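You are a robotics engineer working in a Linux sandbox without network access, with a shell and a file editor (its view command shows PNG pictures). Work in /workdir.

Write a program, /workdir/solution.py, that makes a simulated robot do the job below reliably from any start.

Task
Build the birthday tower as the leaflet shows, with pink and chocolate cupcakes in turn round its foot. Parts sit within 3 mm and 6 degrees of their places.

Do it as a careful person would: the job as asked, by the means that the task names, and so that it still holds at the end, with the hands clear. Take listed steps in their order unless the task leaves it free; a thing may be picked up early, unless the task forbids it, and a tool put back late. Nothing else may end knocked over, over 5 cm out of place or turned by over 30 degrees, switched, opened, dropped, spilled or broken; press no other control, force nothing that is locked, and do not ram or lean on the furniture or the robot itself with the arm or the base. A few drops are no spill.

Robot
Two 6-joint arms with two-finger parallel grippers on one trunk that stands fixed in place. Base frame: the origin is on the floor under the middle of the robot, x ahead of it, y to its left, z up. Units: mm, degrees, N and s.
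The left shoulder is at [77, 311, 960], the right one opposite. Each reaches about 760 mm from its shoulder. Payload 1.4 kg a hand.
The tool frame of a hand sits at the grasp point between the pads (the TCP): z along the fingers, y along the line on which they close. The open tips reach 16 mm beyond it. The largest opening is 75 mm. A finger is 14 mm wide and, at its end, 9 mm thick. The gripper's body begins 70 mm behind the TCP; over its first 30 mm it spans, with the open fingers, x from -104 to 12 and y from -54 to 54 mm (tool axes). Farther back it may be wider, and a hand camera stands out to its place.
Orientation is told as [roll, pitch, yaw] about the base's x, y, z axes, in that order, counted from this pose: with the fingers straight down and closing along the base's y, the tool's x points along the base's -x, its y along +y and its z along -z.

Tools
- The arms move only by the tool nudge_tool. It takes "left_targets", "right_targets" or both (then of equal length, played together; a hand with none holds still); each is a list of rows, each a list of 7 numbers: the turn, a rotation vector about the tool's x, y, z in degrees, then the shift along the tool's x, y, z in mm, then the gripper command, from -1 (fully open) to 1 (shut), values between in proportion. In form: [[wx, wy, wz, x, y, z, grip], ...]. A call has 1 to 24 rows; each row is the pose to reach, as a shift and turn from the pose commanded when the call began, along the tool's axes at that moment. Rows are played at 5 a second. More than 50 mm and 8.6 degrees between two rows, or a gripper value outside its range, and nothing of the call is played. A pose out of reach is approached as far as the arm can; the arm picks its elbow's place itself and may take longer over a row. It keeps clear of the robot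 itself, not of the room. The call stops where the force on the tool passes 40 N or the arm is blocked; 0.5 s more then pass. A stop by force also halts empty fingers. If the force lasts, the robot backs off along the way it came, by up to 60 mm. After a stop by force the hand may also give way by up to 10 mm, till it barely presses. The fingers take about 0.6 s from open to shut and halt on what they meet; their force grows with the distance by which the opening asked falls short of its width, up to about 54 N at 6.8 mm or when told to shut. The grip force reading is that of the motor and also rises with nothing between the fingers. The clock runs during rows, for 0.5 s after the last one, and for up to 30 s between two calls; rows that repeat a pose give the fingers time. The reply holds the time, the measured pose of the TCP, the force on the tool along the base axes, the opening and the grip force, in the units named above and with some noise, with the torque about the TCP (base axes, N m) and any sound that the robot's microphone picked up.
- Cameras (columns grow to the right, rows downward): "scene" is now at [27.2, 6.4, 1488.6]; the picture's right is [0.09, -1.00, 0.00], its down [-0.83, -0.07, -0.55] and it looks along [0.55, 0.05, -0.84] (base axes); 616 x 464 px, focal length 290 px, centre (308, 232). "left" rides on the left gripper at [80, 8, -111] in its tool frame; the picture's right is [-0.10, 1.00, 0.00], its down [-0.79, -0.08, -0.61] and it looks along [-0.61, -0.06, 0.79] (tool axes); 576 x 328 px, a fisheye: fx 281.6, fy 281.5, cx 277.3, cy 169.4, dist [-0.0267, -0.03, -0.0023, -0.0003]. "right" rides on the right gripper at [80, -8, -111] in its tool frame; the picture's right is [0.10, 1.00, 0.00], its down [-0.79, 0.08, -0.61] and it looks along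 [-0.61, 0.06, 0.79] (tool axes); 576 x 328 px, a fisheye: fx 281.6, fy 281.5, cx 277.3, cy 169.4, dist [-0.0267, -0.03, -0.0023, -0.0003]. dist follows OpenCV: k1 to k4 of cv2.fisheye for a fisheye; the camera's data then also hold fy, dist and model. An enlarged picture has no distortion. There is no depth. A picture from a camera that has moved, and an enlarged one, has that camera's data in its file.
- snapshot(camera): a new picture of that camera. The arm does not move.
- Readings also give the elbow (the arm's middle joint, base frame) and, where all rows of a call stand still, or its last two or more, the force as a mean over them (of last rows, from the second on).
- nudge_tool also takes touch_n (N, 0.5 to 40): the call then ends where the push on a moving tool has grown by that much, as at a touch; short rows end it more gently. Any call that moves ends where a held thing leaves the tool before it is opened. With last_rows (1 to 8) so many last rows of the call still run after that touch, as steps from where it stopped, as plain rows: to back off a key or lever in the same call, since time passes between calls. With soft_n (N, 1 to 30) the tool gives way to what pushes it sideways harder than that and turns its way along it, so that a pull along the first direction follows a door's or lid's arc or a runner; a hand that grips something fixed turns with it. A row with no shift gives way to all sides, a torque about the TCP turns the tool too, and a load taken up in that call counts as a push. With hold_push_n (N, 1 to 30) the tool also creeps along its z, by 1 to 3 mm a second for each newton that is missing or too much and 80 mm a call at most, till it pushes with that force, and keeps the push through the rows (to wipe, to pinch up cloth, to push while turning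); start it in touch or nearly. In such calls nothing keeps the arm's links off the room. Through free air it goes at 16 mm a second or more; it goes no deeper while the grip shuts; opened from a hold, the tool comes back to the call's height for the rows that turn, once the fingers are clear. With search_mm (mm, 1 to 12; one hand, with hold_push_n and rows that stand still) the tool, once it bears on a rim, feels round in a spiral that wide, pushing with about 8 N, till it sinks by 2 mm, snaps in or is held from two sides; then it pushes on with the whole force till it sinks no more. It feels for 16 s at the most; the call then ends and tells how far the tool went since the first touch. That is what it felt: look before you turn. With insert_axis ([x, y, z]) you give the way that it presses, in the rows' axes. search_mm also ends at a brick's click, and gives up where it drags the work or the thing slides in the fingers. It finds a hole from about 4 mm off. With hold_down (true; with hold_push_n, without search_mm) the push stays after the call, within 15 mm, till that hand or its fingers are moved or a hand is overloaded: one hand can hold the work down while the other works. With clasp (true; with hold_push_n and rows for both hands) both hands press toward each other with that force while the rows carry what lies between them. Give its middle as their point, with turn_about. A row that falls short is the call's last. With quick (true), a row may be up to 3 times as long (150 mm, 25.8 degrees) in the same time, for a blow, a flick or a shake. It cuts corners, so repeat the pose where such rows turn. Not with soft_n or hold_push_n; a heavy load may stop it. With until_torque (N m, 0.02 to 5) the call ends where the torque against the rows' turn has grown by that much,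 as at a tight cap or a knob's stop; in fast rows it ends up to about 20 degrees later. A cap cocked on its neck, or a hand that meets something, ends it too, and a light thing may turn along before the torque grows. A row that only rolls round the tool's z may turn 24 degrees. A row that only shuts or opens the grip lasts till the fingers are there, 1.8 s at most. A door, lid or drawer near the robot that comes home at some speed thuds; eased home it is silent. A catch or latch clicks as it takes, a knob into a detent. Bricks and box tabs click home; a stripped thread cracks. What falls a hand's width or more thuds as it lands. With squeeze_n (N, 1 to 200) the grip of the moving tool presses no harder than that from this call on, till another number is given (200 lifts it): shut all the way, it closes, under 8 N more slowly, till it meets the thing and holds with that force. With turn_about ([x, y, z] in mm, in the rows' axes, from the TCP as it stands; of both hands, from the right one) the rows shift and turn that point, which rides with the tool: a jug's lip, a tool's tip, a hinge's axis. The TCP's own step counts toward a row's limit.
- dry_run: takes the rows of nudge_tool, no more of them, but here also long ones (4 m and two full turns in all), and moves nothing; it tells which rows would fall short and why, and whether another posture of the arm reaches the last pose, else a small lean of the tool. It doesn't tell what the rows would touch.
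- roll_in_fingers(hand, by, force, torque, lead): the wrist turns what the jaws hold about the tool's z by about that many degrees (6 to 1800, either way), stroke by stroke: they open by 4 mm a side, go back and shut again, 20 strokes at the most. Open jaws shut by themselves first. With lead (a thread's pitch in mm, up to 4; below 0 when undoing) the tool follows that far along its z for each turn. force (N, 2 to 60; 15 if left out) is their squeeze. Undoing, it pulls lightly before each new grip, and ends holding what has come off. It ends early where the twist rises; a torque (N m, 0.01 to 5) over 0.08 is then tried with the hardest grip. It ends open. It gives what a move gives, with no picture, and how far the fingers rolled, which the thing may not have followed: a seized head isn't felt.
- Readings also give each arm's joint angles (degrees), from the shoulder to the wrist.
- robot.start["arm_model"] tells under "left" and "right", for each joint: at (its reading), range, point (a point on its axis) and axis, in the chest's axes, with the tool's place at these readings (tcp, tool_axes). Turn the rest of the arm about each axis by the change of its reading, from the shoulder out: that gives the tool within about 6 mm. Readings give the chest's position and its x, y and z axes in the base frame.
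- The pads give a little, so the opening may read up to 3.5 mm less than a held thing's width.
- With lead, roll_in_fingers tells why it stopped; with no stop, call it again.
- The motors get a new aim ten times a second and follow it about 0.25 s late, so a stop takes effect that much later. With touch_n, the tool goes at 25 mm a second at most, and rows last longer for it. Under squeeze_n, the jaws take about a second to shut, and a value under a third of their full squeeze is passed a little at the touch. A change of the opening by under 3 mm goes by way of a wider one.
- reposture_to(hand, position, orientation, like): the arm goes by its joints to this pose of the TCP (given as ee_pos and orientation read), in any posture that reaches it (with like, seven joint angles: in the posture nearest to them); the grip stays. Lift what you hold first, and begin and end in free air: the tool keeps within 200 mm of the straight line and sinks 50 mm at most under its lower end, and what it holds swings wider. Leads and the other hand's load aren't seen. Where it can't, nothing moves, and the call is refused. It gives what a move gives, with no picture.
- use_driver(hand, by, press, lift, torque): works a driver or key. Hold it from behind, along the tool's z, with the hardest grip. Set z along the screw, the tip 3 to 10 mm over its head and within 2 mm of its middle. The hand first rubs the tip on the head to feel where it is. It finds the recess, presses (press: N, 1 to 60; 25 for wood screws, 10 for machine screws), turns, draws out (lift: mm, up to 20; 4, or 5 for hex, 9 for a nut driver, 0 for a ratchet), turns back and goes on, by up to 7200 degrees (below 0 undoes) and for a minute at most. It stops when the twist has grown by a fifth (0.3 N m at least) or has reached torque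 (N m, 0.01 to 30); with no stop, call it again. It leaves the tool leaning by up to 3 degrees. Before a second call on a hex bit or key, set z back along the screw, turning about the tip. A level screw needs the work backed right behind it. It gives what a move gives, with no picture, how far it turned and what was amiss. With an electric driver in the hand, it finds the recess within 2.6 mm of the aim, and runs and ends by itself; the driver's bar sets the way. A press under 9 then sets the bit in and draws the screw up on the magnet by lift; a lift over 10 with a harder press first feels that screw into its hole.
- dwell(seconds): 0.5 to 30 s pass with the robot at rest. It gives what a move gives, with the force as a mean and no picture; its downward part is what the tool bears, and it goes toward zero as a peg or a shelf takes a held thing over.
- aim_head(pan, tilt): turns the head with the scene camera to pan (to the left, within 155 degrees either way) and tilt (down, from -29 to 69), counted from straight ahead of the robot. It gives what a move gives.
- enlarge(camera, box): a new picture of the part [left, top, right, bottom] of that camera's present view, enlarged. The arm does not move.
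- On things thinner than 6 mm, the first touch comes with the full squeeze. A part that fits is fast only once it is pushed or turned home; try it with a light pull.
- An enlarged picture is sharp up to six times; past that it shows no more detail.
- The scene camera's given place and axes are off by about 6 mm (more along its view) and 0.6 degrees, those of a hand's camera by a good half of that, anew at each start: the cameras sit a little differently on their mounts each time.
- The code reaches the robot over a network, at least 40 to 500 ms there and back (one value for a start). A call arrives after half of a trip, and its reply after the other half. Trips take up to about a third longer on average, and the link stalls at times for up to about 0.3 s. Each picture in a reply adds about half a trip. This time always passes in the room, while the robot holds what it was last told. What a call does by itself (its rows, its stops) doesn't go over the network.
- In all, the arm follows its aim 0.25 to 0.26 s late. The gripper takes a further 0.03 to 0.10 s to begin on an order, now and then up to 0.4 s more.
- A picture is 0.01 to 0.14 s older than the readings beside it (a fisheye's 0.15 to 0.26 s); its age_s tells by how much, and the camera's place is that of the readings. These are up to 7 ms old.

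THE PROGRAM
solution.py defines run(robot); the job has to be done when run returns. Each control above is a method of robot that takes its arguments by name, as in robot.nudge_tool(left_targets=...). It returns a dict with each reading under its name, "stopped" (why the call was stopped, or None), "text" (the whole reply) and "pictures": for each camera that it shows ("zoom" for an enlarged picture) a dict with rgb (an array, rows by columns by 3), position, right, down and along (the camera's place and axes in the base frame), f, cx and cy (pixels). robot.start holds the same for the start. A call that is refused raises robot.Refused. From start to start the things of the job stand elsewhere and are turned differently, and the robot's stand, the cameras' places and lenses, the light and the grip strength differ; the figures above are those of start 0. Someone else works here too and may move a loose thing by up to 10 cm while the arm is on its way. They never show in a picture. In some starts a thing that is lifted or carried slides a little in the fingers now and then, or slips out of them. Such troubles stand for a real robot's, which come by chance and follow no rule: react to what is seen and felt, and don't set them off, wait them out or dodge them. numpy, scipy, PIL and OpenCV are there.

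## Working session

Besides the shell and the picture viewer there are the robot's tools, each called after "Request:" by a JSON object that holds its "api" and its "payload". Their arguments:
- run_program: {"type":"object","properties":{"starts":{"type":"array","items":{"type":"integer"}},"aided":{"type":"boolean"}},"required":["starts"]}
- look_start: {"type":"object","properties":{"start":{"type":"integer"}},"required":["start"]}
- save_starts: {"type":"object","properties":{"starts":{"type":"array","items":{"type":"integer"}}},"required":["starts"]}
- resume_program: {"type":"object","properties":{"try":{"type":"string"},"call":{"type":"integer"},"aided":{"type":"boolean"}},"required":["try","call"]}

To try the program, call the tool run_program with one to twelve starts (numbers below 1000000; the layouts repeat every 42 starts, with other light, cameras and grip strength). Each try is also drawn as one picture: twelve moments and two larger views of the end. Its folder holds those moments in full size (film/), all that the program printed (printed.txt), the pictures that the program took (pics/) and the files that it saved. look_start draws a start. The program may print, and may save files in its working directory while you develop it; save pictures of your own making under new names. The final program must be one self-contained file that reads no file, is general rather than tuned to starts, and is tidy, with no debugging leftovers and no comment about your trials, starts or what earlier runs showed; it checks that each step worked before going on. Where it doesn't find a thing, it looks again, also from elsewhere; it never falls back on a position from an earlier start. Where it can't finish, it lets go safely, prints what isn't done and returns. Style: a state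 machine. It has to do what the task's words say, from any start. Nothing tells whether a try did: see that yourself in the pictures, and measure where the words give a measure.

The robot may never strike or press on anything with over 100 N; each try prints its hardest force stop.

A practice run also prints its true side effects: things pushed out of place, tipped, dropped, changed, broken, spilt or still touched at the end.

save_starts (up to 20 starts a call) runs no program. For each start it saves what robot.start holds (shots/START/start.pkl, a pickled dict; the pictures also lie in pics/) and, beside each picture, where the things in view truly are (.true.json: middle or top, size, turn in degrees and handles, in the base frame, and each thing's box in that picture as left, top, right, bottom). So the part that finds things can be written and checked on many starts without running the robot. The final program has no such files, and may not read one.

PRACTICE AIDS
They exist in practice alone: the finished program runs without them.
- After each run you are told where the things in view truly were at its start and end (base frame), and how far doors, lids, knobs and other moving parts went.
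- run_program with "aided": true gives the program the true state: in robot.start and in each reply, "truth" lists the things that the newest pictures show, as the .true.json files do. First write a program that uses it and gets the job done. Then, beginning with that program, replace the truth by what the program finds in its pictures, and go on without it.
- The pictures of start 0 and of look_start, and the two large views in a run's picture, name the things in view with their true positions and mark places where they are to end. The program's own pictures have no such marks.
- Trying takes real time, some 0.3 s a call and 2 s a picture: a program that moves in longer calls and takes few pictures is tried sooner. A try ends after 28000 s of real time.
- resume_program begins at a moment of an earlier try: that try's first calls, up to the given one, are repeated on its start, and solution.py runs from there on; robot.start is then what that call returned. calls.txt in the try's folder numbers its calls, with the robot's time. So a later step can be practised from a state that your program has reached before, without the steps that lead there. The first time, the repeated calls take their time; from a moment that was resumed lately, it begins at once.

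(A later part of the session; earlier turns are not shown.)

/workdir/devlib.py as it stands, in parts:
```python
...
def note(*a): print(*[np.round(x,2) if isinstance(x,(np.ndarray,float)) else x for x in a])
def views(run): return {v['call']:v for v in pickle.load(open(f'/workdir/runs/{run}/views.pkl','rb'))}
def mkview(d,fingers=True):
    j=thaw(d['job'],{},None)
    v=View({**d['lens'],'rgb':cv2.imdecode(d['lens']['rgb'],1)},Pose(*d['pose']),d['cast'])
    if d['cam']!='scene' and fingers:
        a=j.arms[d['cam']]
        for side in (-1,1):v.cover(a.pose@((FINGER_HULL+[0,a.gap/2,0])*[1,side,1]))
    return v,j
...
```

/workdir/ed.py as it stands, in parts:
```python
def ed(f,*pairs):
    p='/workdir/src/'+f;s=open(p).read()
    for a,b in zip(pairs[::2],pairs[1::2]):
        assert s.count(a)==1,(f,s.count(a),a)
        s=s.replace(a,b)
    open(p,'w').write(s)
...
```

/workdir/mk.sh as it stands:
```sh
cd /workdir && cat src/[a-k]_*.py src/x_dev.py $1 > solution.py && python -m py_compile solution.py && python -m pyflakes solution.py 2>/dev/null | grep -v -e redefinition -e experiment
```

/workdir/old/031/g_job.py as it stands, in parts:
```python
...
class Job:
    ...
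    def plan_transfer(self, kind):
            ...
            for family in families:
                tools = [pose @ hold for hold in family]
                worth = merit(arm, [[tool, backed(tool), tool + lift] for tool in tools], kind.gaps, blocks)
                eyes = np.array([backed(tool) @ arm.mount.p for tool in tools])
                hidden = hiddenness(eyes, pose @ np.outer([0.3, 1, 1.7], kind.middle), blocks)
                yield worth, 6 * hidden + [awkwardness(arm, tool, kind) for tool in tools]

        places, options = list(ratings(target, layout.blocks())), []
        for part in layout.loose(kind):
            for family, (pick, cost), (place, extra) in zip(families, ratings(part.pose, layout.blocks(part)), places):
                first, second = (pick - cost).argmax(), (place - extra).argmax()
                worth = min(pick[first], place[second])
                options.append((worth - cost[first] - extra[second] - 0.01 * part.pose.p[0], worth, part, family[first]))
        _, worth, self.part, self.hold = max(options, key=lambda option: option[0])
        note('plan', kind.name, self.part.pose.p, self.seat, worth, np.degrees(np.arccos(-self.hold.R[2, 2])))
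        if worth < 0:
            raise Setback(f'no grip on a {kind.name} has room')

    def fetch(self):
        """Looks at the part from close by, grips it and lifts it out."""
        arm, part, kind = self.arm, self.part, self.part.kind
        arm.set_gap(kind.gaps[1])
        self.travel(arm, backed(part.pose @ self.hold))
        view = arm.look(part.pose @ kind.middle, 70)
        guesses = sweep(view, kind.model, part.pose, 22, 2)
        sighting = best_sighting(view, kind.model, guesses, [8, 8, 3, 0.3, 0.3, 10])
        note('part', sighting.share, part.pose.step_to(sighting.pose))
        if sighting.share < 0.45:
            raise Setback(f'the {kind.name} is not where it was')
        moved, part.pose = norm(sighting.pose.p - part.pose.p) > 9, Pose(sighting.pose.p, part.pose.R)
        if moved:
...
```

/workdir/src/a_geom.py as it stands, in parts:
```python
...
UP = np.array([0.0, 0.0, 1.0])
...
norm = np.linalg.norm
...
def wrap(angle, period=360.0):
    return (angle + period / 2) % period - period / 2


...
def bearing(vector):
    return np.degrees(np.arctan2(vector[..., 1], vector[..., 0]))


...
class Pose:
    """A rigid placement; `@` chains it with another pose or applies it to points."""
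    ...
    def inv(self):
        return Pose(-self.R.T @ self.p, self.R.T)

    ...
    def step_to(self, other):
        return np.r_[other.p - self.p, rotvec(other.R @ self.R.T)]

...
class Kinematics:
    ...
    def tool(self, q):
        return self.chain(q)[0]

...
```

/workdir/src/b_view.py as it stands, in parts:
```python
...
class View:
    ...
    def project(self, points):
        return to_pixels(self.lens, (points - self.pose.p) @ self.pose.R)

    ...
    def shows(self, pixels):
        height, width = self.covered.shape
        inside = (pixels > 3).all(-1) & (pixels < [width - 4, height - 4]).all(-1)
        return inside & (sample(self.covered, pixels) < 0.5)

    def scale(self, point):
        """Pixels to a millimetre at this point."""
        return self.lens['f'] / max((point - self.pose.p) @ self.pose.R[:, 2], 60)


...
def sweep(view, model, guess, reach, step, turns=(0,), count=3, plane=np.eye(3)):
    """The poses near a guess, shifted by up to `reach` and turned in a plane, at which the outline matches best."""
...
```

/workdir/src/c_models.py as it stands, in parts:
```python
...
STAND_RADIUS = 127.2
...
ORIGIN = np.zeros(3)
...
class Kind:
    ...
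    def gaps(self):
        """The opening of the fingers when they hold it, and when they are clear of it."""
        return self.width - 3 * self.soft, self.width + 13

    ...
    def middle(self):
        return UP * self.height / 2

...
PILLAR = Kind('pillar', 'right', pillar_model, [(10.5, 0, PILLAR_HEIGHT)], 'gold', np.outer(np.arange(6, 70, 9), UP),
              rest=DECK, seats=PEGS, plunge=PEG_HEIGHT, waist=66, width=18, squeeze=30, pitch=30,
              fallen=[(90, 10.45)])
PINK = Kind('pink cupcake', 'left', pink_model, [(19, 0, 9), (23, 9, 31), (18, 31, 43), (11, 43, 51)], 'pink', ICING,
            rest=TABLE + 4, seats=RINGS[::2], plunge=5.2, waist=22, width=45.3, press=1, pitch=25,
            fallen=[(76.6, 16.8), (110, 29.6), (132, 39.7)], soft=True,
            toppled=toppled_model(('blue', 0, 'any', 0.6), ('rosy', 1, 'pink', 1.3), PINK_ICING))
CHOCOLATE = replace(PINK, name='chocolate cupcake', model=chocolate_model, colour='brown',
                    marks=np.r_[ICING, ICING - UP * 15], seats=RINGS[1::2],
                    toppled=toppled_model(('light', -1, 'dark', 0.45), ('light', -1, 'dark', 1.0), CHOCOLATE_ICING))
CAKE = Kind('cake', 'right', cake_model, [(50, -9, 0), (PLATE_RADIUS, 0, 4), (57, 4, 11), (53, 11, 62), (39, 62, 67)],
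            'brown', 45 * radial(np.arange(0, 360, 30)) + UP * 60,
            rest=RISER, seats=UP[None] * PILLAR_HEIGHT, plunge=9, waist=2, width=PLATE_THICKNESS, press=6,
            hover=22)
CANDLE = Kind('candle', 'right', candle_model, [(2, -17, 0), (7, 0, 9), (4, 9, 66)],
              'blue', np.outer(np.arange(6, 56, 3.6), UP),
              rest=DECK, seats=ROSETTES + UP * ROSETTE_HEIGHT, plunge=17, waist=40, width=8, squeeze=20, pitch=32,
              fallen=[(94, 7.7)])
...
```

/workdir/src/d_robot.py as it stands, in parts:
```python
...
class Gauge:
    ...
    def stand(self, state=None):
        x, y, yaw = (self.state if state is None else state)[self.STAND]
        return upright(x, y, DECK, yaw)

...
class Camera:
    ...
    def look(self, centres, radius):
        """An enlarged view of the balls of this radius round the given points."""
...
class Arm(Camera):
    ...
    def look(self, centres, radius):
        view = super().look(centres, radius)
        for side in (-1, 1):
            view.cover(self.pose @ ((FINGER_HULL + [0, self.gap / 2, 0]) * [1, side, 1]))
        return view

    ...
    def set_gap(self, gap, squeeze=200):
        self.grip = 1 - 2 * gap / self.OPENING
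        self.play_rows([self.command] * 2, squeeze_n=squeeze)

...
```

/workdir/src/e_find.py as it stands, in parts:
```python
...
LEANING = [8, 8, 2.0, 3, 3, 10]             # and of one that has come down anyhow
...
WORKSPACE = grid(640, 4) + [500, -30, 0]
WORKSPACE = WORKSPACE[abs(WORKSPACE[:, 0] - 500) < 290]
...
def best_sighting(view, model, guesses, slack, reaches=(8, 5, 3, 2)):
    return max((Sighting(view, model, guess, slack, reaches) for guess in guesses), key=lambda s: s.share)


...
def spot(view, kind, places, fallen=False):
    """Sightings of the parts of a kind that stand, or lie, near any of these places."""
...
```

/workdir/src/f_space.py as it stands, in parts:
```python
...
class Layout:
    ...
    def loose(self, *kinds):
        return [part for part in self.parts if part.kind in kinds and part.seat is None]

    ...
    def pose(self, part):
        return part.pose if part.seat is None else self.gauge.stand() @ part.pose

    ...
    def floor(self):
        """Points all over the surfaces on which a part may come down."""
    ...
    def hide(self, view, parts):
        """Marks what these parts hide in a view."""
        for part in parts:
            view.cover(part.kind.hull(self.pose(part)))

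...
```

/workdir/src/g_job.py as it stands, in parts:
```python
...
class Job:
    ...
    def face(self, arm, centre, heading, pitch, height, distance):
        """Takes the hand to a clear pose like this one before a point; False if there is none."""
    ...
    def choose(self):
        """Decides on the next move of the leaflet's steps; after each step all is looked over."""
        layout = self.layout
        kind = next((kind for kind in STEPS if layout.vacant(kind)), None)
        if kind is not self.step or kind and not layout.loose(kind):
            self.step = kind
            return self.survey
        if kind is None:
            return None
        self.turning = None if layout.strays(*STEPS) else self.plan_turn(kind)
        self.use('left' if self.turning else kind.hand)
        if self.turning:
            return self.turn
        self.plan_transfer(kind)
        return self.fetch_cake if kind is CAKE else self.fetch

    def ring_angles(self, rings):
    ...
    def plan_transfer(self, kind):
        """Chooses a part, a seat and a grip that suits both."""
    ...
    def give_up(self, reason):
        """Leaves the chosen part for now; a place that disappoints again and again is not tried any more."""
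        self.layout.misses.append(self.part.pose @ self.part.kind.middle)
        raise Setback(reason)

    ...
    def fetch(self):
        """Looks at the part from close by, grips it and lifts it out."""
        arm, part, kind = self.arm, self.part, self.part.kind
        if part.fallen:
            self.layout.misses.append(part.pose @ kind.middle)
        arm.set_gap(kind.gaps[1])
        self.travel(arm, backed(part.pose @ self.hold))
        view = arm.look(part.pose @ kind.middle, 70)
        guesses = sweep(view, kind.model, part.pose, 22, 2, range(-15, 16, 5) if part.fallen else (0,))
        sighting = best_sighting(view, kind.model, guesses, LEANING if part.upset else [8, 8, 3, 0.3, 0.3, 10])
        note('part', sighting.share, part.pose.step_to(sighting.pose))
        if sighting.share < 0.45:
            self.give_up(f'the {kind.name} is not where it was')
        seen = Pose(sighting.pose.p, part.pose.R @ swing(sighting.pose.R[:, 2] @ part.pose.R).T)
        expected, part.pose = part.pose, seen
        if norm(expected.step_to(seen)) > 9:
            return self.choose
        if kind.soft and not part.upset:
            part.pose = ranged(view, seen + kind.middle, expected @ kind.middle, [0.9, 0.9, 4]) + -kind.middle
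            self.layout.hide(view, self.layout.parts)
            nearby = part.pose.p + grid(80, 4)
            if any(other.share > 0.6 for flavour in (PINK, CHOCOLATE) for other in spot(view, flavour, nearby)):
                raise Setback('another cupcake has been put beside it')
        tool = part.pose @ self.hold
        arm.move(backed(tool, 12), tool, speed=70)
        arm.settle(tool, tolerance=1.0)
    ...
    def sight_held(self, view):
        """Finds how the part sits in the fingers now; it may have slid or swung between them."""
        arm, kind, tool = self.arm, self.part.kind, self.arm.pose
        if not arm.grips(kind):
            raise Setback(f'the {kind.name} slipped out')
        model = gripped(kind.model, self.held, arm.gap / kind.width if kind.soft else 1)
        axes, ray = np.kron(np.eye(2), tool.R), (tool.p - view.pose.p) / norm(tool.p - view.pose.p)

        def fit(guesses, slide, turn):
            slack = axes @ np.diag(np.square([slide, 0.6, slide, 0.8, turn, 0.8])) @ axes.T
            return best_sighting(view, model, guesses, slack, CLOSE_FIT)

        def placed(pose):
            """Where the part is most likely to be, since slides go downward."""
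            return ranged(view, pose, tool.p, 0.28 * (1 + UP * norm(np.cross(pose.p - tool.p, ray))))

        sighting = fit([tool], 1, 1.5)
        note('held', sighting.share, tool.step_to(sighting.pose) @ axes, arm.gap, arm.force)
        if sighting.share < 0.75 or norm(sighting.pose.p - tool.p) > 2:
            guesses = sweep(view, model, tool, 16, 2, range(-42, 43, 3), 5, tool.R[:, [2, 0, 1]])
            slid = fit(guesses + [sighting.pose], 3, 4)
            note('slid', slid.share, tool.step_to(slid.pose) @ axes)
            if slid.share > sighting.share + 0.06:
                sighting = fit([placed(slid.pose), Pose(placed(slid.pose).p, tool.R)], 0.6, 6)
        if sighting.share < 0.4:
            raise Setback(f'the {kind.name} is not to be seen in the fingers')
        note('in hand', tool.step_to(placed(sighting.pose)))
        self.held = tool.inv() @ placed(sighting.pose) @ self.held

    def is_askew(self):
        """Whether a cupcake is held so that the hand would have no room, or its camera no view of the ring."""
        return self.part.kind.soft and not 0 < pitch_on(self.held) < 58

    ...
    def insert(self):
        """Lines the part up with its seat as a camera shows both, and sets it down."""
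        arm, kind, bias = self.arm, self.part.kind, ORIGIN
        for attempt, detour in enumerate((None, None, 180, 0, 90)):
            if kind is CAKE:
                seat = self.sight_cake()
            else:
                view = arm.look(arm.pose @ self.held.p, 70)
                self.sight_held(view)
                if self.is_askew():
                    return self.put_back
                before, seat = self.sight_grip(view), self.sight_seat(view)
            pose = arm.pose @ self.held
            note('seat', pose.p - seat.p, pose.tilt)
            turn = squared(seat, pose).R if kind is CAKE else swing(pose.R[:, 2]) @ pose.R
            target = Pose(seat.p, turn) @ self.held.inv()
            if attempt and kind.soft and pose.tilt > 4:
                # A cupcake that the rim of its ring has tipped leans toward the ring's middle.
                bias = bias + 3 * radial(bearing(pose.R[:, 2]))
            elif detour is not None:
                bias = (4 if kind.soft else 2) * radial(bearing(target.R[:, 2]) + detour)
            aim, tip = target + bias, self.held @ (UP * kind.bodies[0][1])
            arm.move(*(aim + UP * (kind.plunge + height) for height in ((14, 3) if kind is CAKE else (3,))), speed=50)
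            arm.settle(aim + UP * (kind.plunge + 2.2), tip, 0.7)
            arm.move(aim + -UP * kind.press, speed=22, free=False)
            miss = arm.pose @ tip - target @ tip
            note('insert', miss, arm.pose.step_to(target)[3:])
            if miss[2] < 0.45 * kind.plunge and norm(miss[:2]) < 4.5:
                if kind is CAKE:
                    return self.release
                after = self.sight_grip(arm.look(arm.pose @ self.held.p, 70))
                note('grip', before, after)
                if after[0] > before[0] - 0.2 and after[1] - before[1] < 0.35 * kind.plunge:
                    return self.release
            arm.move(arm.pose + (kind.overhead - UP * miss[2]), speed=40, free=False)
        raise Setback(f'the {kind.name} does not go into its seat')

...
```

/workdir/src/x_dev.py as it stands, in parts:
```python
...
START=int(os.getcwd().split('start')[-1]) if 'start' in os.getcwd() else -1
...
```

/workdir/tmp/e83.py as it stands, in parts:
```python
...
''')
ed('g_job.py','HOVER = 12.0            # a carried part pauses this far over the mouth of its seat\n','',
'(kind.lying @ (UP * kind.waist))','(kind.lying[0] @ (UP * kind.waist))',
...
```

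View /workdir/tmp/o.png

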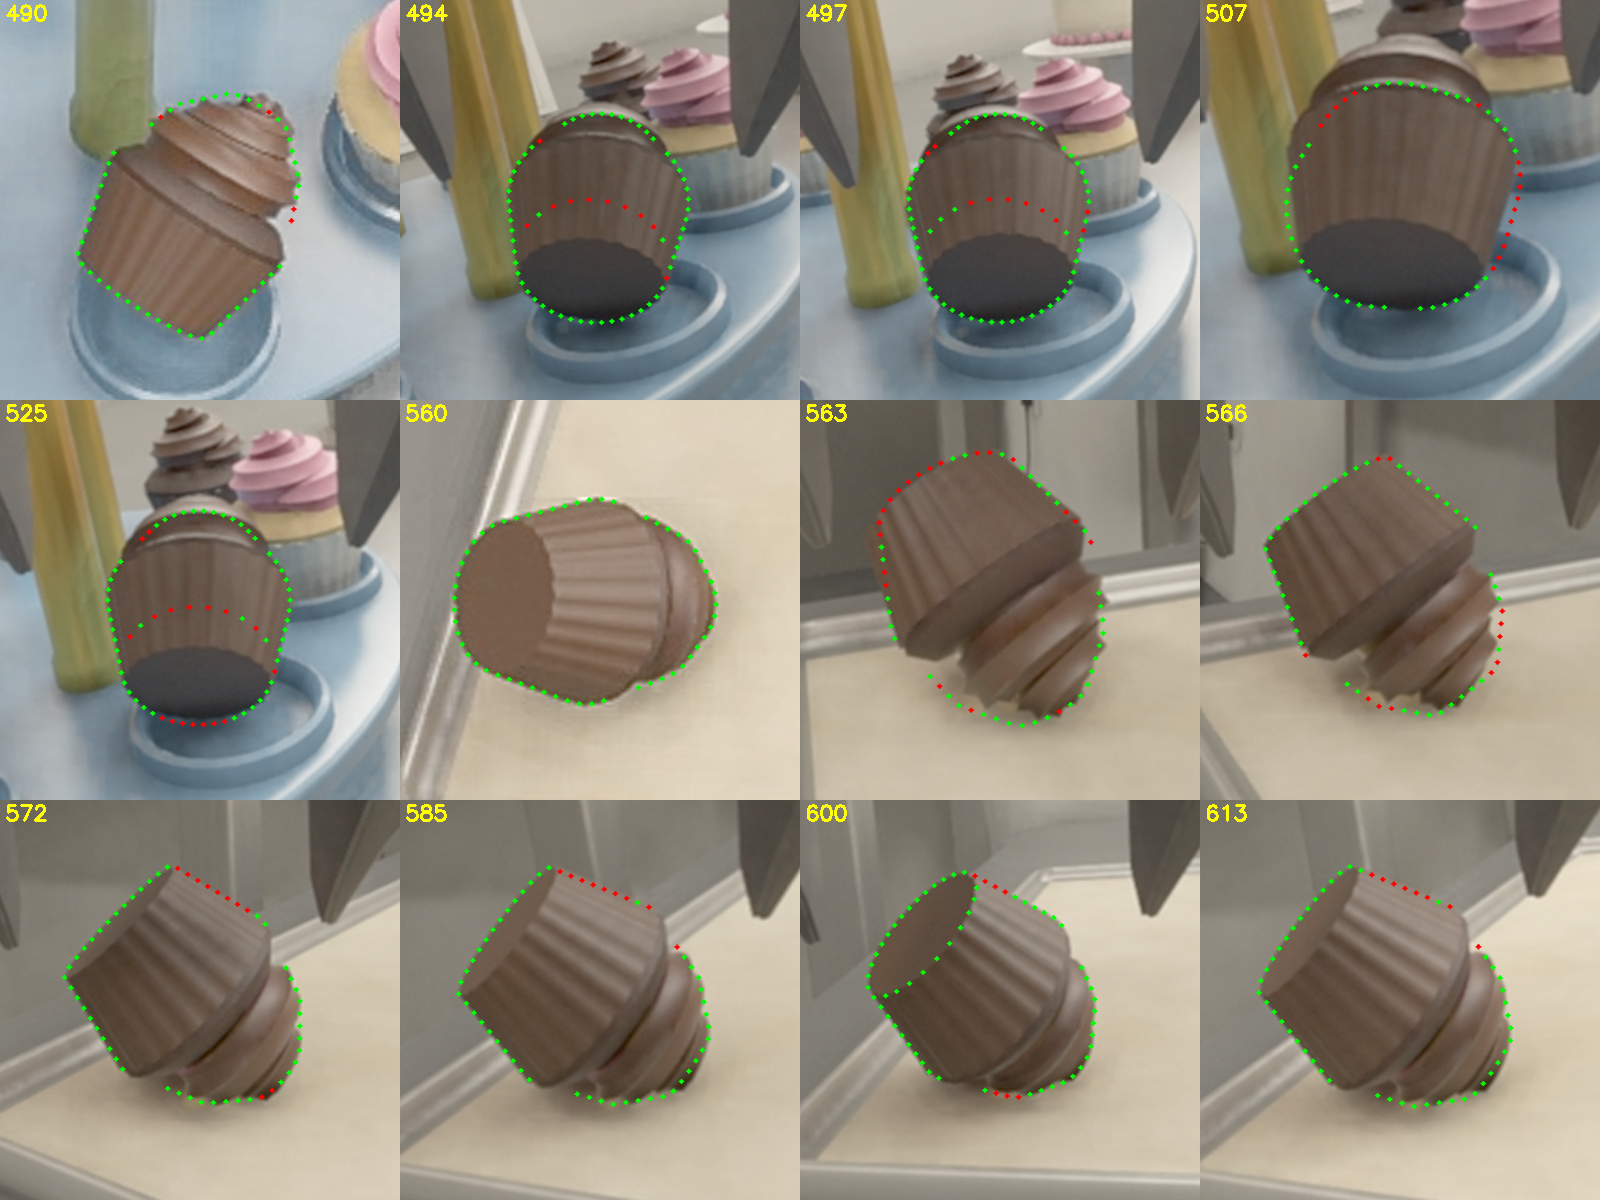

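```bash
cd /workdir; sed -n 118,132p src/f_space.py; cat ed.py; grep -n "STATE" runs/069_start111/notes.txt | awk '$1>470 && $1<570' | head -50; sed -n 1,5p runs/069_start111/calls.txt; awk 'NR>=478 && NR<=495' runs/069_start111/calls.txt | cut -c1-150
```

```text
    arm.shunned.append(goal)
    raise Setback(f'the {arm.name} arm finds no clear way')


# ---------------------------------------------------------------- what stands on the table

@dataclass(eq=False)
class Part:
    kind: Kind
    pose: Pose              # in the base frame while it is loose, in the stand's once it is seated
    seat: int = None
    upset: bool = False     # it has come down somewhere by accident

    @property
    def fallen(self):
def ed(f,*pairs):
    p='/workdir/src/'+f;s=open(p).read()
    for a,b in zip(pairs[::2],pairs[1::2]):
        assert s.count(a)==1,(f,s.count(a),a)
        s=s.replace(a,b)
    open(p,'w').write(s)
def between(f,a,b,new):
    p='/workdir/src/'+f;s=open(p).read();i=s.index(a);j=s.index(b,i+1) if b else len(s)
    open(p,'w').write(s[:i]+new+s[j:])
48:58 114 STATE choose
49:58 114 STATE turn
485:490 886 STATE choose
487:490 886 STATE fetch
489:494 909 STATE choose
491:494 909 STATE fetch
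493:497 913 STATE choose
495:497 913 STATE fetch
497:500 917 STATE choose
499:500 917 STATE fetch
501:503 921 STATE choose
503:503 921 STATE fetch
506:507 927 STATE choose
508:507 927 STATE fetch
510:510 931 STATE choose
512:510 931 STATE fetch
514:513 936 STATE choose
516:513 936 STATE fetch
518:516 940 STATE choose
520:516 940 STATE fetch
522:519 944 STATE choose
524:519 944 STATE fetch
526:522 948 STATE choose
528:522 948 STATE fetch
530:525 952 STATE choose
532:525 952 STATE fetch
534:528 956 STATE choose
536:528 956 STATE fetch
542:540 976 STATE put_back
549:551 998 STATE survey
568:560 1005 STATE choose
1 1.1 s reposture_to
2 2.2 s reposture_to
3 3.5 s aim_head
4 3.6 s snapshot
5 3.9 s enlarge
478 874.0 s dwell
479 875.2 s nudge_tool
480 876.9 s nudge_tool
481 878.6 s dwell
482 884.1 s nudge_tool
483 885.0 s nudge_tool
484 885.9 s reposture_to
485 886.0 s enlarge
486 886.3 s enlarge
487 886.5 s enlarge
488 886.8 s enlarge
489 887.0 s enlarge
490 887.2 s enlarge
491 901.2 s nudge_tool
492 907.7 s nudge_tool
493 909.1 s nudge_tool
494 909.3 s enlarge
495 910.9 s nudge_tool
```

```bash
cd /workdir; cat src/d_robot.py
```

```text
# ---------------------------------------------------------------- cameras and arms

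class Setback(Exception):
    """A step didn't work as planned; it may be tried again."""


class Gauge:
    """A Kalman filter over the errors of the joints, shoulders and camera mounts, and the stand's place."""

    JOINTS = {'left': slice(0, 6), 'right': slice(18, 24)}
    SHOULDERS = {'left': slice(6, 12), 'right': slice(24, 30)}
    MOUNTS = {'left': slice(12, 18), 'right': slice(30, 36), 'scene': slice(36, 42)}
    STAND = slice(42, 45)
    JOINT_SCATTER = 0.08

    def __init__(self):
        arm = [1.5, 1.5, 1.5, 3, 3, 3] + [5, 4, 3, 0.4, 0.7, 0.01] + [2.2, 2.2, 6, 0.3, 0.3, 0.3]
        self.spread = np.diag(np.square(arm + arm + [5, 5, 9, 0.6, 0.6, 0.6] + [100, 100, 45]))
        self.state = np.zeros(len(self.spread))

    def stand(self, state=None):
        x, y, yaw = (self.state if state is None else state)[self.STAND]
        return upright(x, y, DECK, yaw)

    def shift_stand(self, pose, doubt):
        self.state[self.STAND] = [*pose.p[:2], pose.yaw]
        self.spread[self.STAND, self.STAND] += np.eye(3) * doubt ** 2

    def learn(self, misfit, information, joints=None):
        """Takes in one sighting; misfit(state) is the step from the expected pose to the seen one."""
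        state = self.state
        for _ in range(3):
            miss = misfit(state)
            slope = np.array([miss - misfit(state + d) for d in np.eye(len(state)) * 1e-3]).T / 1e-3
            noise = np.linalg.inv(information + np.eye(6) * 1e-4) + np.diag([0.2] * 3 + [0.05] * 3) ** 2
            if joints:
                noise += slope[:, joints] @ slope[:, joints].T * self.JOINT_SCATTER ** 2
            gain = self.spread @ slope.T @ np.linalg.inv(slope @ self.spread @ slope.T + noise)
            state = self.state + gain @ (miss + slope @ (state - self.state))
        self.state, self.spread = state, self.spread - gain @ slope @ self.spread
        if joints:
            self.spread[joints, joints] += np.eye(6) * 0.02 ** 2


class Camera:
    NARROWEST = 110     # pixels that an enlarged picture spans at the least

    def __init__(self, robot, gauge, name, picture):
        self.robot, self.gauge, self.name = robot, gauge, name
        self.lens, self.cast = picture, colour_cast(picture)
        self.mount = camera_pose(picture)

    def eye(self, state=None):
        errors = (self.gauge.state if state is None else state)[Gauge.MOUNTS[self.name]]
        return self.mount @ Pose().moved(errors)

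    def look(self, centres, radius):
        """An enlarged view of the balls of this radius round the given points."""
        points = np.reshape(centres, (-1, 1, 3)) + radius * np.r_[np.eye(3), -np.eye(3)]
        pixels = to_pixels(self.lens, self.eye().inv() @ points.reshape(-1, 3))
        frame = np.array(self.lens['rgb'].shape[1::-1])
        low, high = np.clip([pixels.min(0), pixels.max(0)], 0, frame)
        size = np.minimum(np.clip((high - low).max(), self.NARROWEST, 420), frame)
        corner = np.clip((low + high - size) / 2, 0, frame - size)
        reply = self.robot.enlarge(camera=self.name, box=[int(v) for v in (*corner, *(corner + size))])
        return View(reply['pictures']['zoom'], self.eye(), self.cast)

    def panorama(self):
        """The whole table in one sharp view, stitched from enlargements of evened brightness."""
        tile = np.array(self.lens['rgb'].shape[1::-1]) // 4
        corner = (to_pixels(self.lens, self.eye().inv() @ [480, -30, TABLE + 30]) - tile * [1.5, 1]).astype(int)
        boxes = [np.r_[corner + tile * [i, j], corner + tile * [i + 1, j + 1]] for j in range(2) for i in range(3)]
        pictures = [self.robot.enlarge(camera=self.name, box=box.tolist())['pictures']['zoom'] for box in boxes]
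        tiles = [picture['rgb'].astype(np.float32) + 1 for picture in pictures]
        for k in (0, 2, 3, 4, 5):
            seam = tiles[k - 3][-1] / tiles[k][0] if k > 2 else tiles[1][:, -(k > 0)] / tiles[k][:, -(k == 0)]
            tiles[k] *= np.median(seam)
        rgb = np.vstack([np.hstack(tiles[:3]), np.hstack(tiles[3:])])
        return View({**pictures[0], 'rgb': rgb}, self.eye(), self.cast)

    def learn_stand(self, sighting):
        seen = sighting.outline.view.pose.inv() @ sighting.pose
        self.gauge.learn(lambda state: self.gauge.stand(state).step_to(self.eye(state) @ seen),
                         sighting.information, Gauge.JOINTS.get(self.name))


class Arm(Camera):
    """An arm with its camera. Poses are true ones: joint errors and friction are made up for."""

    FRICTION = np.array([0.24, 0.72, 0.62, 0.5, 0.45, 0.33])    # degrees that a moving joint trails
    BACKLASH = np.array([0.13, 0.05, 0.05, 0.07, 0.03, 0.07])
    GIVE = np.degrees(1e-3 / np.array([80.0, 80, 80, 10, 10, 10]))    # degrees per N mm
    OPENING = 75.0
    TOUCH = 0.25    # the least grip force that tells of something between the fingers
    NARROWEST = 300

    def __init__(self, robot, gauge, name):
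        super().__init__(robot, gauge, name, robot.start['pictures'][name])
        self.kinematics = Kinematics(robot.start['arm_model'][name], np.array(robot.start['chest position']))
        self.base = self.kinematics.base
        self.motors, self.play, self.sag, self.friction = None, np.zeros(6), np.zeros(6), self.FRICTION
        self.grip, self.load, self.calibrated = -1.0, None, False
        self.shunned = []       # poses at which something went wrong
        self.read(robot.start)
        self.command = self.reading
        self.mount = self.reading.inv() @ self.mount

    def read(self, reply):
        turn = Rotation.from_euler('xyz', reply[self.name + '_orientation'], degrees=True).as_matrix()
        self.reading = Pose(reply[self.name + '_ee_pos'], turn @ FINGERS_DOWN)
        self.gap, self.force = reply[self.name + '_finger_gap'], reply[self.name + '_grasp_force']
        motors = self.kinematics.joints(self.reading)
        if self.motors is not None:
            self.play = np.clip(self.play + motors - self.motors, -self.BACKLASH, self.BACKLASH)
        self.motors = motors

    def joints(self, state=None):
        return self.motors - self.play + (self.gauge.state if state is None else state)[Gauge.JOINTS[self.name]]

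    def shoulder(self, state=None):
        """The slight displacement of the whole arm."""
        errors = (self.gauge.state if state is None else state)[Gauge.SHOULDERS[self.name]]
        return Pose(self.base).moved(errors) @ Pose(-self.base)

    def solve(self, p, R):
        back = self.shoulder().inv()
        return self.kinematics.solve(back @ p, back.R @ R)

    @property
    def pose(self):
        return self.shoulder() @ self.kinematics.tool(self.joints())

    def eye(self, state=None):
        return self.shoulder(state) @ self.kinematics.tool(self.joints(state)) @ super().eye(state)

    def look(self, centres, radius):
        view = super().look(centres, radius)
        for side in (-1, 1):
            view.cover(self.pose @ ((FINGER_HULL + [0, self.gap / 2, 0]) * [1, side, 1]))
        return view

    def learn_fingers(self):
        """Finds where the camera sits from the open fingertips; False if they don't stand out."""
        model, tool = fingers_model(self.gap), self.pose
        view = super().look(tool @ [[0, -40, 10], [0, 40, 10]], 18)
        outline = Outline(view, model, tool)
        shifts = (grid(9, 1) + UP * np.arange(-18, 19, 3)[:, None, None]).reshape(-1, 3) @ view.pose.R.T
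        guess = tool + shifts[outline.match(tool @ outline.points + shifts[:, None], 3).argmax()]
        sighting = Sighting(view, model, guess, [5, 5, 9, 0.3, 0.3, 0.3], (6, 4, 3), tool)
        if sighting.share < 0.6:
            return False
        seen = view.pose.inv() @ sighting.pose
        self.gauge.learn(lambda state: tool.step_to(tool @ Camera.eye(self, state) @ seen), sighting.information)
        return True

    def droop(self, joints):
        """How far the joints must be led to bear the carried load, which is (weight, place in the tool)."""
        if self.load is None:
            return np.zeros(6)
        tool, points, axes = self.kinematics.chain(joints)
        return self.GIVE * (np.cross(axes, tool @ self.load[1] - points) @ UP) * self.load[0]

    def send(self, aims):
        """Plays a list of commanded joint angles, in rows short enough for the robot."""
        poses, last = [], self.command
        for aim in aims:
            step = last.step_to(self.kinematics.tool(aim))
            count = int(max(norm(step[:3]) / 48, norm(step[3:]) / 8.3)) + 1
            poses += [last.moved(step * (k + 1) / count) for k in range(count)]
            last = poses[-1]
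        for first in range(0, len(poses), 24):
            batch = poses[first:first + 24]
            for _ in range(3):
                trouble = self.play_rows(batch)
                # The robot may take a light grip for lost while the fingers still feel the part.
                if not (trouble and 'left the tool' in trouble and self.cradles()):
                    break
                batch = batch[np.argmin([norm(self.command.step_to(pose)) for pose in batch]):]
            if trouble:
                raise Setback(f'the {self.name} arm was held up: {trouble}')

    def play_rows(self, poses, **options):
        """Commands these poses in one call; returns what kept the arm from following, if anything did."""
        moves, self.command = [self.command.inv() @ pose for pose in poses], poses[-1]
        rows = [[*map(float, rotvec(m.R).round(4)), *map(float, m.p.round(4)), float(self.grip)] for m in moves]
        reply = self.robot.nudge_tool(**{self.name + '_targets': rows}, **options)
        self.read(reply)
        miss = self.kinematics.tool(self.motors + self.droop(self.motors)).step_to(self.command)
        trouble = reply['stopped'] or (norm(miss[:3]) > 45 or norm(miss[3:]) > 12) and 'out of reach'
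        if trouble:
            note('trouble', trouble, miss, len(rows), self.gap, self.force)
            self.sag = np.zeros(6)
        if reply['stopped'] or 'out of reach' in reply['text']:
            self.command = self.reading
        return trouble

    def follow(self, path, free=True):
        """Runs through true joint angles, leading each joint by its friction the way it moves."""
        start = self.joints()
        anchor, way, aims = start.copy(), np.zeros(6), []
        short = np.abs(np.subtract(path, start)).max(0) < 1.5
        self.friction = np.where(short, self.friction, (2 * self.friction + self.FRICTION) / 3)
        for index, joints in enumerate(path):
            ahead = path[min(index + 1, len(path) - 1)]
            moving = abs(ahead - anchor) > 0.06
            way[moving], anchor[moving] = np.sign(ahead - anchor)[moving], ahead[moving]
            lead = self.sag + self.droop(joints)
            if not index:
                aims.append(self.motors + lead + 0.8 * self.friction * way)
            travel = joints - start - self.play + (self.BACKLASH + self.friction) * way
            aims.append(self.motors + lead + travel * abs(way))
        self.send(aims)
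        if free:
            due = aims[-1] - lead - self.friction * way
            if abs(way * (due - self.motors)).max() > 0.6:
                note('lagging', way * (due - self.motors))
                self.wait()
            lag = abs(way) * (due - self.motors)
            self.sag += np.where(short, 0.3, 0.5) * lag
            self.friction = np.clip(self.friction + 0.3 * short * lag * way, 0.3 * self.FRICTION, 1.5 * self.FRICTION)

    def move(self, *goals, speed=180.0, free=True):
        """Goes through these poses in straight, eased moves."""
        path, start = [], self.pose
        for goal in goals:
            step = start.step_to(goal)
            seconds = max(norm(step[:3]) / speed, norm(step[3:]) / 28)
            if seconds > 0.004 or goal is goals[-1]:
                ticks = np.linspace(0, 1, int(5 * seconds) + 3)[1:]
                joints, room = self.solve(*between(start, goal, ticks ** 2 * (3 - 2 * ticks)))
                if room.min() < -8:
                    raise Setback(f'the {self.name} arm cannot reach there')
                path, start = path + list(joints), goal
        self.follow(path, free)

    def settle(self, goal, point=ORIGIN, tolerance=0.8):
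        """Brings a point of the tool to its goal, moving the few joints that do it most surely."""
        goal, weights = self.shoulder().inv() @ goal, np.array([1, 1, 0.6, 0.7, 0.7, 0.4])
        for patience in 1.12 ** np.arange(10):
            joints = self.joints()
            tool, points, axes = self.kinematics.chain(joints)
            miss = weights * np.r_[goal @ point - tool @ point, tool.step_to(goal)[3:]]
            if norm(miss[:3]) < tolerance * patience and norm(miss[3:]) < patience:
                return
            slope = weights[:, None] * np.c_[np.radians(np.cross(axes, tool @ point - points)), axes].T
            scatter = np.full(6, 0.1)
            scatter[2] = 0.12 / np.sin(np.radians(np.clip(joints[2] - Kinematics.STRAIGHT, 15, 90))) ** 2
            options = []
            for subset in range(1, 64):
                used = slope * (subset >> np.arange(6) & 1)
                turn = np.linalg.lstsq(used, miss, rcond=None)[0]
                cost = ((miss - used @ turn) ** 2).sum() + ((scatter * used) ** 2).sum() + 0.05 * turn @ turn
                options.append((cost, turn))
            turn = min(options, key=lambda option: option[0])[1]
            count = int(abs(turn).max() / 0.5) + 2
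            self.follow(joints + turn * np.arange(1, count + 1)[:, None] / count)
        raise Setback(f'the {self.name} hand does not come to rest in its place')

    def set_gap(self, gap, squeeze=200):
        self.grip = 1 - 2 * gap / self.OPENING
        self.play_rows([self.command] * 2, squeeze_n=squeeze)

    def wait(self):
        """Gives the arm and its fingers time to come to rest."""
        self.read(self.robot.dwell(seconds=1))

    def close_on(self, kind):
        """Grips a hard part by force, a soft one by an opening so little short of its width that it isn't crushed."""
        if not kind.soft:
            self.set_gap(0, kind.squeeze)
            return
        for gap in (kind.gaps[0] + 0.6, kind.gaps[0]):
            self.set_gap(gap)
            gaps, forces = [], []
            while len(gaps) < 4 or np.ptp(gaps[-4:]) > 0.3 and len(gaps) < 14:
                self.wait()
                gaps.append(self.gap)
                forces.append(self.force)
            note('cradle', np.array(gaps), np.mean(forces[-4:]))
            if np.mean(forces[-4:]) > 2 * self.TOUCH:
                return

    def cradles(self):
        """Whether the half open fingers bear on something; so small a force is read again before it is doubted."""
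        for _ in range(6):
            if self.grip < 1 and self.force < self.TOUCH:
                note('weak', self.gap, self.force)
                self.wait()
        return self.grip < 1 and self.force >= self.TOUCH

    def grips(self, kind):
        """Whether the fingers have a part of this kind between them."""
        return self.cradles() if kind.soft else -3.5 < self.gap - kind.width < 3

    def relax(self):
        """Stops pushing on whatever the hand bears against."""
        self.send([self.motors + self.sag + self.droop(self.joints())])

    def rehome(self, pose):
        """Goes to a pose in free air by an absolute command, from which later rows are counted."""
        joints = self.kinematics.joints(pose)
        angles = Rotation.from_matrix(pose.R @ FINGERS_DOWN).as_euler('xyz', degrees=True)
        self.read(self.robot.reposture_to(hand=self.name, position=pose.p.tolist(), orientation=angles.tolist(),
                                          like=np.insert(joints, 2, 0).tolist()))
        self.command, self.sag = pose, np.zeros(6)
```

```bash
cd /workdir; cat > tmp/e84.py <<'EOF'
import sys;sys.path.insert(0,'/workdir')
from ed import *
ed('f_space.py',"""    upset: bool = False     # it has come down somewhere by accident
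""","""    upset: bool = False     # it has come down somewhere by accident
    looks: int = 0          # how often a hand's camera was brought to it

    @property
    def model(self):
        return self.fallen and self.kind.toppled or self.kind.model
""")
ed('g_job.py',"""        self.plan_transfer(kind)
        return self.fetch_cake if kind is CAKE else self.fetch
""","""        for part in layout.loose(kind):
            if kind.soft and part.fallen and not part.looks:
                self.part = part
                return self.study
        self.plan_transfer(kind)
        return self.fetch_cake if kind is CAKE else self.fetch

    def study(self):
        \"\"\"Looks at a toppled cupcake from its side, the one view that leaves no doubt how it lies.\"\"\"
        arm, part, kind, places = self.arm, self.part, self.part.kind, self.layout.floor()
        middle, part.looks = part.pose @ kind.middle, 1
        ahead, places = bearing(middle - arm.base), places[norm((places - middle)[:, :2], axis=1) < 40]
        heading = ahead + np.clip(wrap(bearing(part.pose.R[:, 2]) + 90 - ahead, 180), -55, 55)
        if self.face(arm, middle, heading, 35, middle[2] + 50, 40):
            view = arm.look(middle, 80)
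            sightings = spot(view, kind, places) + spot(view, kind, places, fallen=True)
            note('study', *[(round(s.share, 2), (s.pose @ kind.middle).round().tolist(), round(s.pose.tilt), round(bearing(s.pose.R[:, 2]))) for s in sightings])
            if not sightings:
                self.give_up(f'the {kind.name} is not where it was')
            part.pose = max(sightings, key=lambda sighting: sighting.share + 0.1 * (sighting.pose.tilt < 45)).pose
        return self.choose
""",
"""        if part.fallen:
            self.layout.misses.append(part.pose @ kind.middle)
        arm.set_gap(kind.gaps[1])
""","""        arm.set_gap(kind.gaps[1])
""",
"""        guesses = sweep(view, kind.model, part.pose, 22, 2, range(-15, 16, 5) if part.fallen else (0,))
        sighting = best_sighting(view, kind.model, guesses, LEANING""","""        guesses = sweep(view, part.model, part.pose, 22, 2, range(-15, 16, 5) if part.fallen else (0,))
        sighting = best_sighting(view, part.model, guesses, LEANING""",
"""        expected, part.pose = part.pose, seen
        if norm(expected.step_to(seen)) > 9:
            return self.choose
""","""        expected, part.pose, part.looks = part.pose, seen, part.looks + 1
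        if norm(expected.step_to(seen)) > 9 * max(1, part.looks - 2):
            return self.choose
        if part.fallen:
            self.layout.misses.append(part.pose @ kind.middle)
""",
"""        self.held = tool.inv() @ placed(sighting.pose) @ self.held

""","""        self.held = tool.inv() @ placed(sighting.pose) @ self.held
        return sighting.share

""",
"""        \"\"\"Finds how the part sits in the fingers now; it may have slid or swung between them.\"\"\"
""","""        \"\"\"Finds how the part sits in the fingers now, for it may have slid or swung; tells how well it shows.\"\"\"
""",
"""        arm, kind, bias = self.arm, self.part.kind, ORIGIN
""","""        arm, kind, bias, shaky = self.arm, self.part.kind, ORIGIN, False
""",
"""                self.sight_held(view)
                if self.is_askew():
""","""                shaky = self.sight_held(view) < 0.6 and kind.soft
                if shaky:
                    # A cupcake that has slid to the fingertips is set down as it hangs, and not lifted again.
                    self.held = arm.pose.inv() @ Pose(arm.pose @ self.held @ (UP * kind.waist) - UP * kind.waist)
                if self.is_askew():
""",
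"""            if miss[2] < 0.45 * kind.plunge and norm(miss[:2]) < 4.5:
                if kind is CAKE:
                    return self.release
""","""            home = miss[2] < 0.45 * kind.plunge and norm(miss[:2]) < 4.5
            if shaky or home and kind is CAKE:
                return self.release
            if home:
""")
EOF
python3 tmp/e84.py; sh mk.sh; python3 -c "import solution" ; grep -n "def wrap" -A4 src/a_geom.py
cat > tmp/s5.py <<'EOF'
import sys;sys.path.insert(0,'/workdir')
from devlib import *
for run in sys.argv[1:]:
    V=views(run);c=[k for k in V if V[k]['tag']=='pano'][1]
    v,j=mkview(V[c]);L=j.layout;L.hide(v,L.loose(PILLAR,CAKE,CANDLE))
    for kind in (PINK,CHOCOLATE):
        t=time.time();places=WORKSPACE[norm((WORKSPACE-j.gauge.stand().p)[:,:2],axis=1)>STAND_RADIUS+10]
        U=spot(v,kind,places+UP*kind.rest);F=spot(v,kind,L.floor(),True)
        out=[]
        for s in F:
            m=s.pose@kind.middle;u=[x for x in U if norm(v.project(x.pose@kind.middle)-v.project(m))<30*v.scale(m)]
            out.append((round(u[0].share,2) if u else m.round().tolist(),round(min(s.share-0.1,s.met.mean()+0.1),2),round(s.pose.tilt)))
        print(run,kind.name,'%.0fs'%(time.time()-t),out)
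EOF
export OMP_NUM_THREADS=1; python3 tmp/s5.py 069_start100 069_start104 069_start85 069_start88
```

```text
32:def wrap(angle, period=360.0):
33-    return (angle + period / 2) % period - period / 2
34-
35-
36-def radial(angle):
069_start100 pink cupcake 13s [(np.float64(0.77), np.float64(0.69), 130), (np.float64(0.79), np.float64(0.57), 134), (np.float64(0.74), np.float64(0.48), 76), (np.float64(0.7), np.float64(0.47), 113)]
069_start100 chocolate cupcake 18s [(np.float64(1.0), np.float64(0.87), 113), (np.float64(0.98), np.float64(0.84), 105), (np.float64(0.95), np.float64(0.79), 74), (np.float64(0.98), np.float64(0.76), 131)]
069_start104 pink cupcake 12s [(np.float64(0.83), np.float64(0.72), 113), (np.float64(0.81), np.float64(0.7), 133), (np.float64(0.79), np.float64(0.67), 132), (np.float64(0.69), np.float64(0.56), 132)]
069_start104 chocolate cupcake 16s [(np.float64(0.95), np.float64(0.85), 73), (np.float64(0.93), np.float64(0.81), 76), (np.float64(0.91), np.float64(0.78), 105), (np.float64(0.93), np.float64(0.74), 117), ([607.0, -621.0, 761.0], np.float64(0.44), 110)]
069_start85 pink cupcake 16s [(np.float64(0.79), np.float64(0.79), 131), (np.float64(0.74), np.float64(0.62), 130), (np.float64(0.8), np.float64(0.59), 111), (np.float64(0.76), np.float64(0.56), 115), ([768.0, 42.0, 763.0], np.float64(0.43), 133), ([752.0, -58.0, 762.0], np.float64(0.41), 131)]
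069_start85 chocolate cupcake 16s [(np.float64(0.92), np.float64(0.32), 110), (np.float64(0.95), np.float64(0.8), 133), (np.float64(0.97), np.float64(0.8), 107), (np.float64(0.95), np.float64(0.78), 115), (np.float64(0.86), np.float64(0.76), 72), ([514.0, -563.0, 762.0], np.float64(0.48), 73)]
069_start88 pink cupcake 14s [(np.float64(0.79), np.float64(0.65), 112), (np.float64(0.74), np.float64(0.63), 133), (np.float64(0.8), np.float64(0.59), 112), (np.float64(0.76), np.float64(0.59), 133)]
069_start88 chocolate cupcake 16s [(np.float64(1.0), np.float64(0.79), 77), (np.float64(0.95), np.float64(0.76), 104), (np.float64(0.95), np.float64(0.76), 81), (np.float64(0.93), np.float64(0.75), 112), ([593.0, -465.0, 763.0], np.float64(0.48), 132), ([557.0, -604.0, 763.0], np.float64(0.43), 133)]
```

```bash
cd /workdir; grep -n "STATE" runs/069_start111/notes.txt | awk -F'[: ]' '$2>440 && $2<492'; sed -n '440,486p' runs/069_start111/notes.txt | cut -c1-220
```

```text
428:443 814 STATE choose
430:443 814 STATE fetch
438:453 835 STATE carry
440:454 837 STATE insert
458:471 862 STATE recover
466:481 879 STATE survey
485:490 886 STATE choose
487:490 886 STATE fetch
454 837 STATE insert
455 837 held 0.31 [-0.09 -0.61  0.12  0.01  0.38  0.03] 43.0 1.7
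455 837 slid 0.45 [  6.49   0.08  13.33  -0.17 -17.28   0.07]
455 837 in hand [  0.01  -0.32 -14.94   4.96 -16.62   0.4 ]
455 837 stand left 0.99 [ 0.29  0.8   0.11 -0.01 -0.09  0.12]
455 837 seat [12.12 -1.57  9.23] 17.56
461 848   settle 5 [-1.04  2.73 -2.57] [ 0.01  0.54 -1.26] [-0.12 -0.11  0.28]
462 849 insert [ 2.55 -2.5   4.27] [0.39 0.55 0.12]
463 851 TEXT stopped in row 4 (left hand): the held thing left the tool; the commanded pose is now the measured one
463 851 STOPPED stopped in row 4 (left hand): the held thing left the tool; the commanded pose is now the measured one
463 851 trouble stopped in row 4 (left hand): the held thing left the tool; the commanded pose is now the measured one [ 1.45 -0.54 12.75 -0.09 -0.85 -0.05] 4 42.9 0.4
465 852 weak 42.9 0.2
466 854 weak 43.2 0.1
467 856 weak 43.2 0.1
468 857 weak 43.2 0.0
469 859 weak 43.2 0.0
470 861 weak 43.2 0.0
471 862 SETBACK the chocolate cupcake slipped out
471 862 STATE recover
472 864 weak 43.2 0.0
473 866 weak 43.2 0.0
474 867 weak 43.2 0.1
475 869 weak 43.2 0.0
476 871 weak 43.2 0.1
477 872 weak 43.2 0.0
480 877 lagging [ 0.   -0.27  0.98  0.17  0.   -0.  ]
481 879 STATE survey
490 886 survey stand 0.93 [-0.61 -0.51  0.1   0.01  0.03 -0.12]
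490 886 seated pillar 0.84 [ 1.61  0.42  0.11  0.22 -0.59  0.  ]
490 886 seated pillar 0.75 [ 1.22 -0.09  0.11 -0.26 -0.46 -0.  ]
490 886 seated pillar 0.75 [ 1.69 -0.1   0.12 -0.18 -0.49 -0.  ]
490 886 seated pillar 0.68 [ 2.28  1.3   0.12  0.52 -0.97  0.  ]
490 886 seated pink cupcake 0.76 [ 0.35  2.05  0.03 -0.35  0.26 -0.  ]
490 886 seated pink cupcake 0.89 [1.35 1.   0.23 0.11 0.23 0.  ]
490 886 seated pink cupcake 0.94 [ 2.02  0.66  0.11 -0.06  0.08  0.  ]
490 886 seated pink cupcake 0.82 [ 2.28 -0.86  0.33  0.29  0.1   0.  ]
490 886 seated chocolate cupcake 0.96 [ 1.37 -1.16 -0.06  0.29  0.28 -0.01]
490 886 seated chocolate cupcake 0.97 [ 0.9   0.14  0.02 -0.19  0.16  0.  ]
490 886 seated chocolate cupcake 0.96 [-0.42  1.68 -0.24  0.16  0.   -0.01]
490 886 survey pillar 0
490 886 survey cake 1 (0.88, [635.0, -290.0, 784.0])
490 886 survey candle 4 (0.8, [446.0, -237.0, 762.0]) (0.76, [396.0, -372.0, 762.0]) (0.76, [412.0, -327.0, 762.0]) (0.76, [429.0, -282.0, 762.0])
490 886 survey pink cupcake 0
490 886 fallen (0.58, 0.55, [413.0, -19.0, 762.0], 0) (0.69, 0.6, [431.0, -25.0, 778.0], 75) (0.53, 0.53, [558.0, -538.0, 756.0], 76)
490 886 survey chocolate cupcake 1
490 886 STATE choose
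490 886 plan chocolate cupcake [431.42 -25.38 777.62] 2 2.37 -30.0
```

```bash
cd /workdir; cat > tmp/r.py <<'EOF'
RESUME=('069_start111',481)
STOP[START]=2
EOF
sh mk.sh tmp/r.py
```

```text
(no output)
```

Request:
{"api": "resume_program", "payload": {"try": "069_start111", "call": 481}}

```text
start 111: the program ran to its end; ended at 1508 s after 217 calls; force stops 1, the hardest at 40 N; side effects: tw cupcake4 broken; picture: runs/070_start111/film.png
truly, at the start (base frame, mm): blue tower stand middle [455.0, -40.0, 759.0], turned 169.0 degrees; pink cupcake middle [449.0, 290.0, 769.0], turned -2.0 degrees; chocolate cupcake middle [446.0, 212.0, 769.0], turned 45.0 degrees; pink cupcake middle [522.0, 209.0, 769.0], turned 92.0 degrees; chocolate cupcake middle [525.0, 287.0, 769.0], turned 139.0 degrees; pink cupcake middle [601.0, 285.0, 769.0], turned -174.0 degrees; chocolate cupcake middle [598.0, 207.0, 769.0], turned -127.0 degrees; pink cupcake middle [688.0, 289.0, 769.0], turned 0.0 degrees; chocolate cupcake middle [674.0, 204.0, 769.0], turned -33.0 degrees; gold pillar middle [489.0, -257.0, 809.0], turned -111.0 degrees; striped candle middle [442.0, -240.0, 786.0], turned -111.0 degrees; gold pillar middle [472.0, -302.0, 809.0], turned -111.0 degrees; striped candle middle [425.0, -285.0, 786.0], turned -111.0 degrees; gold pillar middle [455.0, -347.0, 809.0], turned -111.0 degrees; striped candle middle [409.0, -330.0, 786.0], turned -111.0 degrees; gold pillar middle [439.0, -392.0, 809.0], turned -111.0 degrees
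truly, at the end (base frame, mm): blue tower stand middle [481.0, 15.0, 759.0], turned -4.0 degrees; pink cupcake middle [579.0, 7.0, 787.0], turned 156.0 degrees; chocolate cupcake middle [470.0, 87.0, 792.0], turned -25.0 degrees; pink cupcake middle [476.0, -84.0, 787.0], turned 76.0 degrees; chocolate cupcake middle [527.0, 290.0, 769.0], turned 139.0 degrees; pink cupcake middle [388.0, 19.0, 782.0], turned -142.0 degrees; chocolate cupcake middle [598.0, 207.0, 769.0], turned -127.0 degrees; pink cupcake middle [515.0, 239.0, 766.0], turned 4.0 degrees; chocolate cupcake middle [674.0, 204.0, 769.0], turned -33.0 degrees; gold pillar middle [515.0, 45.0, 809.0], turned 106.0 degrees; striped candle middle [443.0, -241.0, 786.0], turned -111.0 degrees; gold pillar middle [511.0, -18.0, 809.0], turned 94.0 degrees; striped candle middle [426.0, -286.0, 786.0], turned -111.0 degrees; gold pillar middle [451.0, 50.0, 809.0], turned 36.0 degrees; striped candle middle [409.0, -331.0, 786.0], turned -111.0 degrees; gold pillar middle [447.0, -14.0, 809.0], turned 67.0 degrees
Setback: the left arm was held up: out of reach.
Setback: the left arm cannot reach there.
Setback: no grip on a pillar has room.
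Setback: the right hand does not come to rest in its place.
Setback: the stand is not where it was.
Setback: the right hand does not come to rest in its place.
Setback: no grip on a pillar has room.
Not done: 3 of 4 (pillar) not in place.
Not done: 4 of 4 (pink cupcake) not in place.
Not done: 4 of 4 (chocolate cupcake) not in place.
Not done: 1 of 1 (cake) not in place.
Not done: 4 of 4 (candle) not in place.
```

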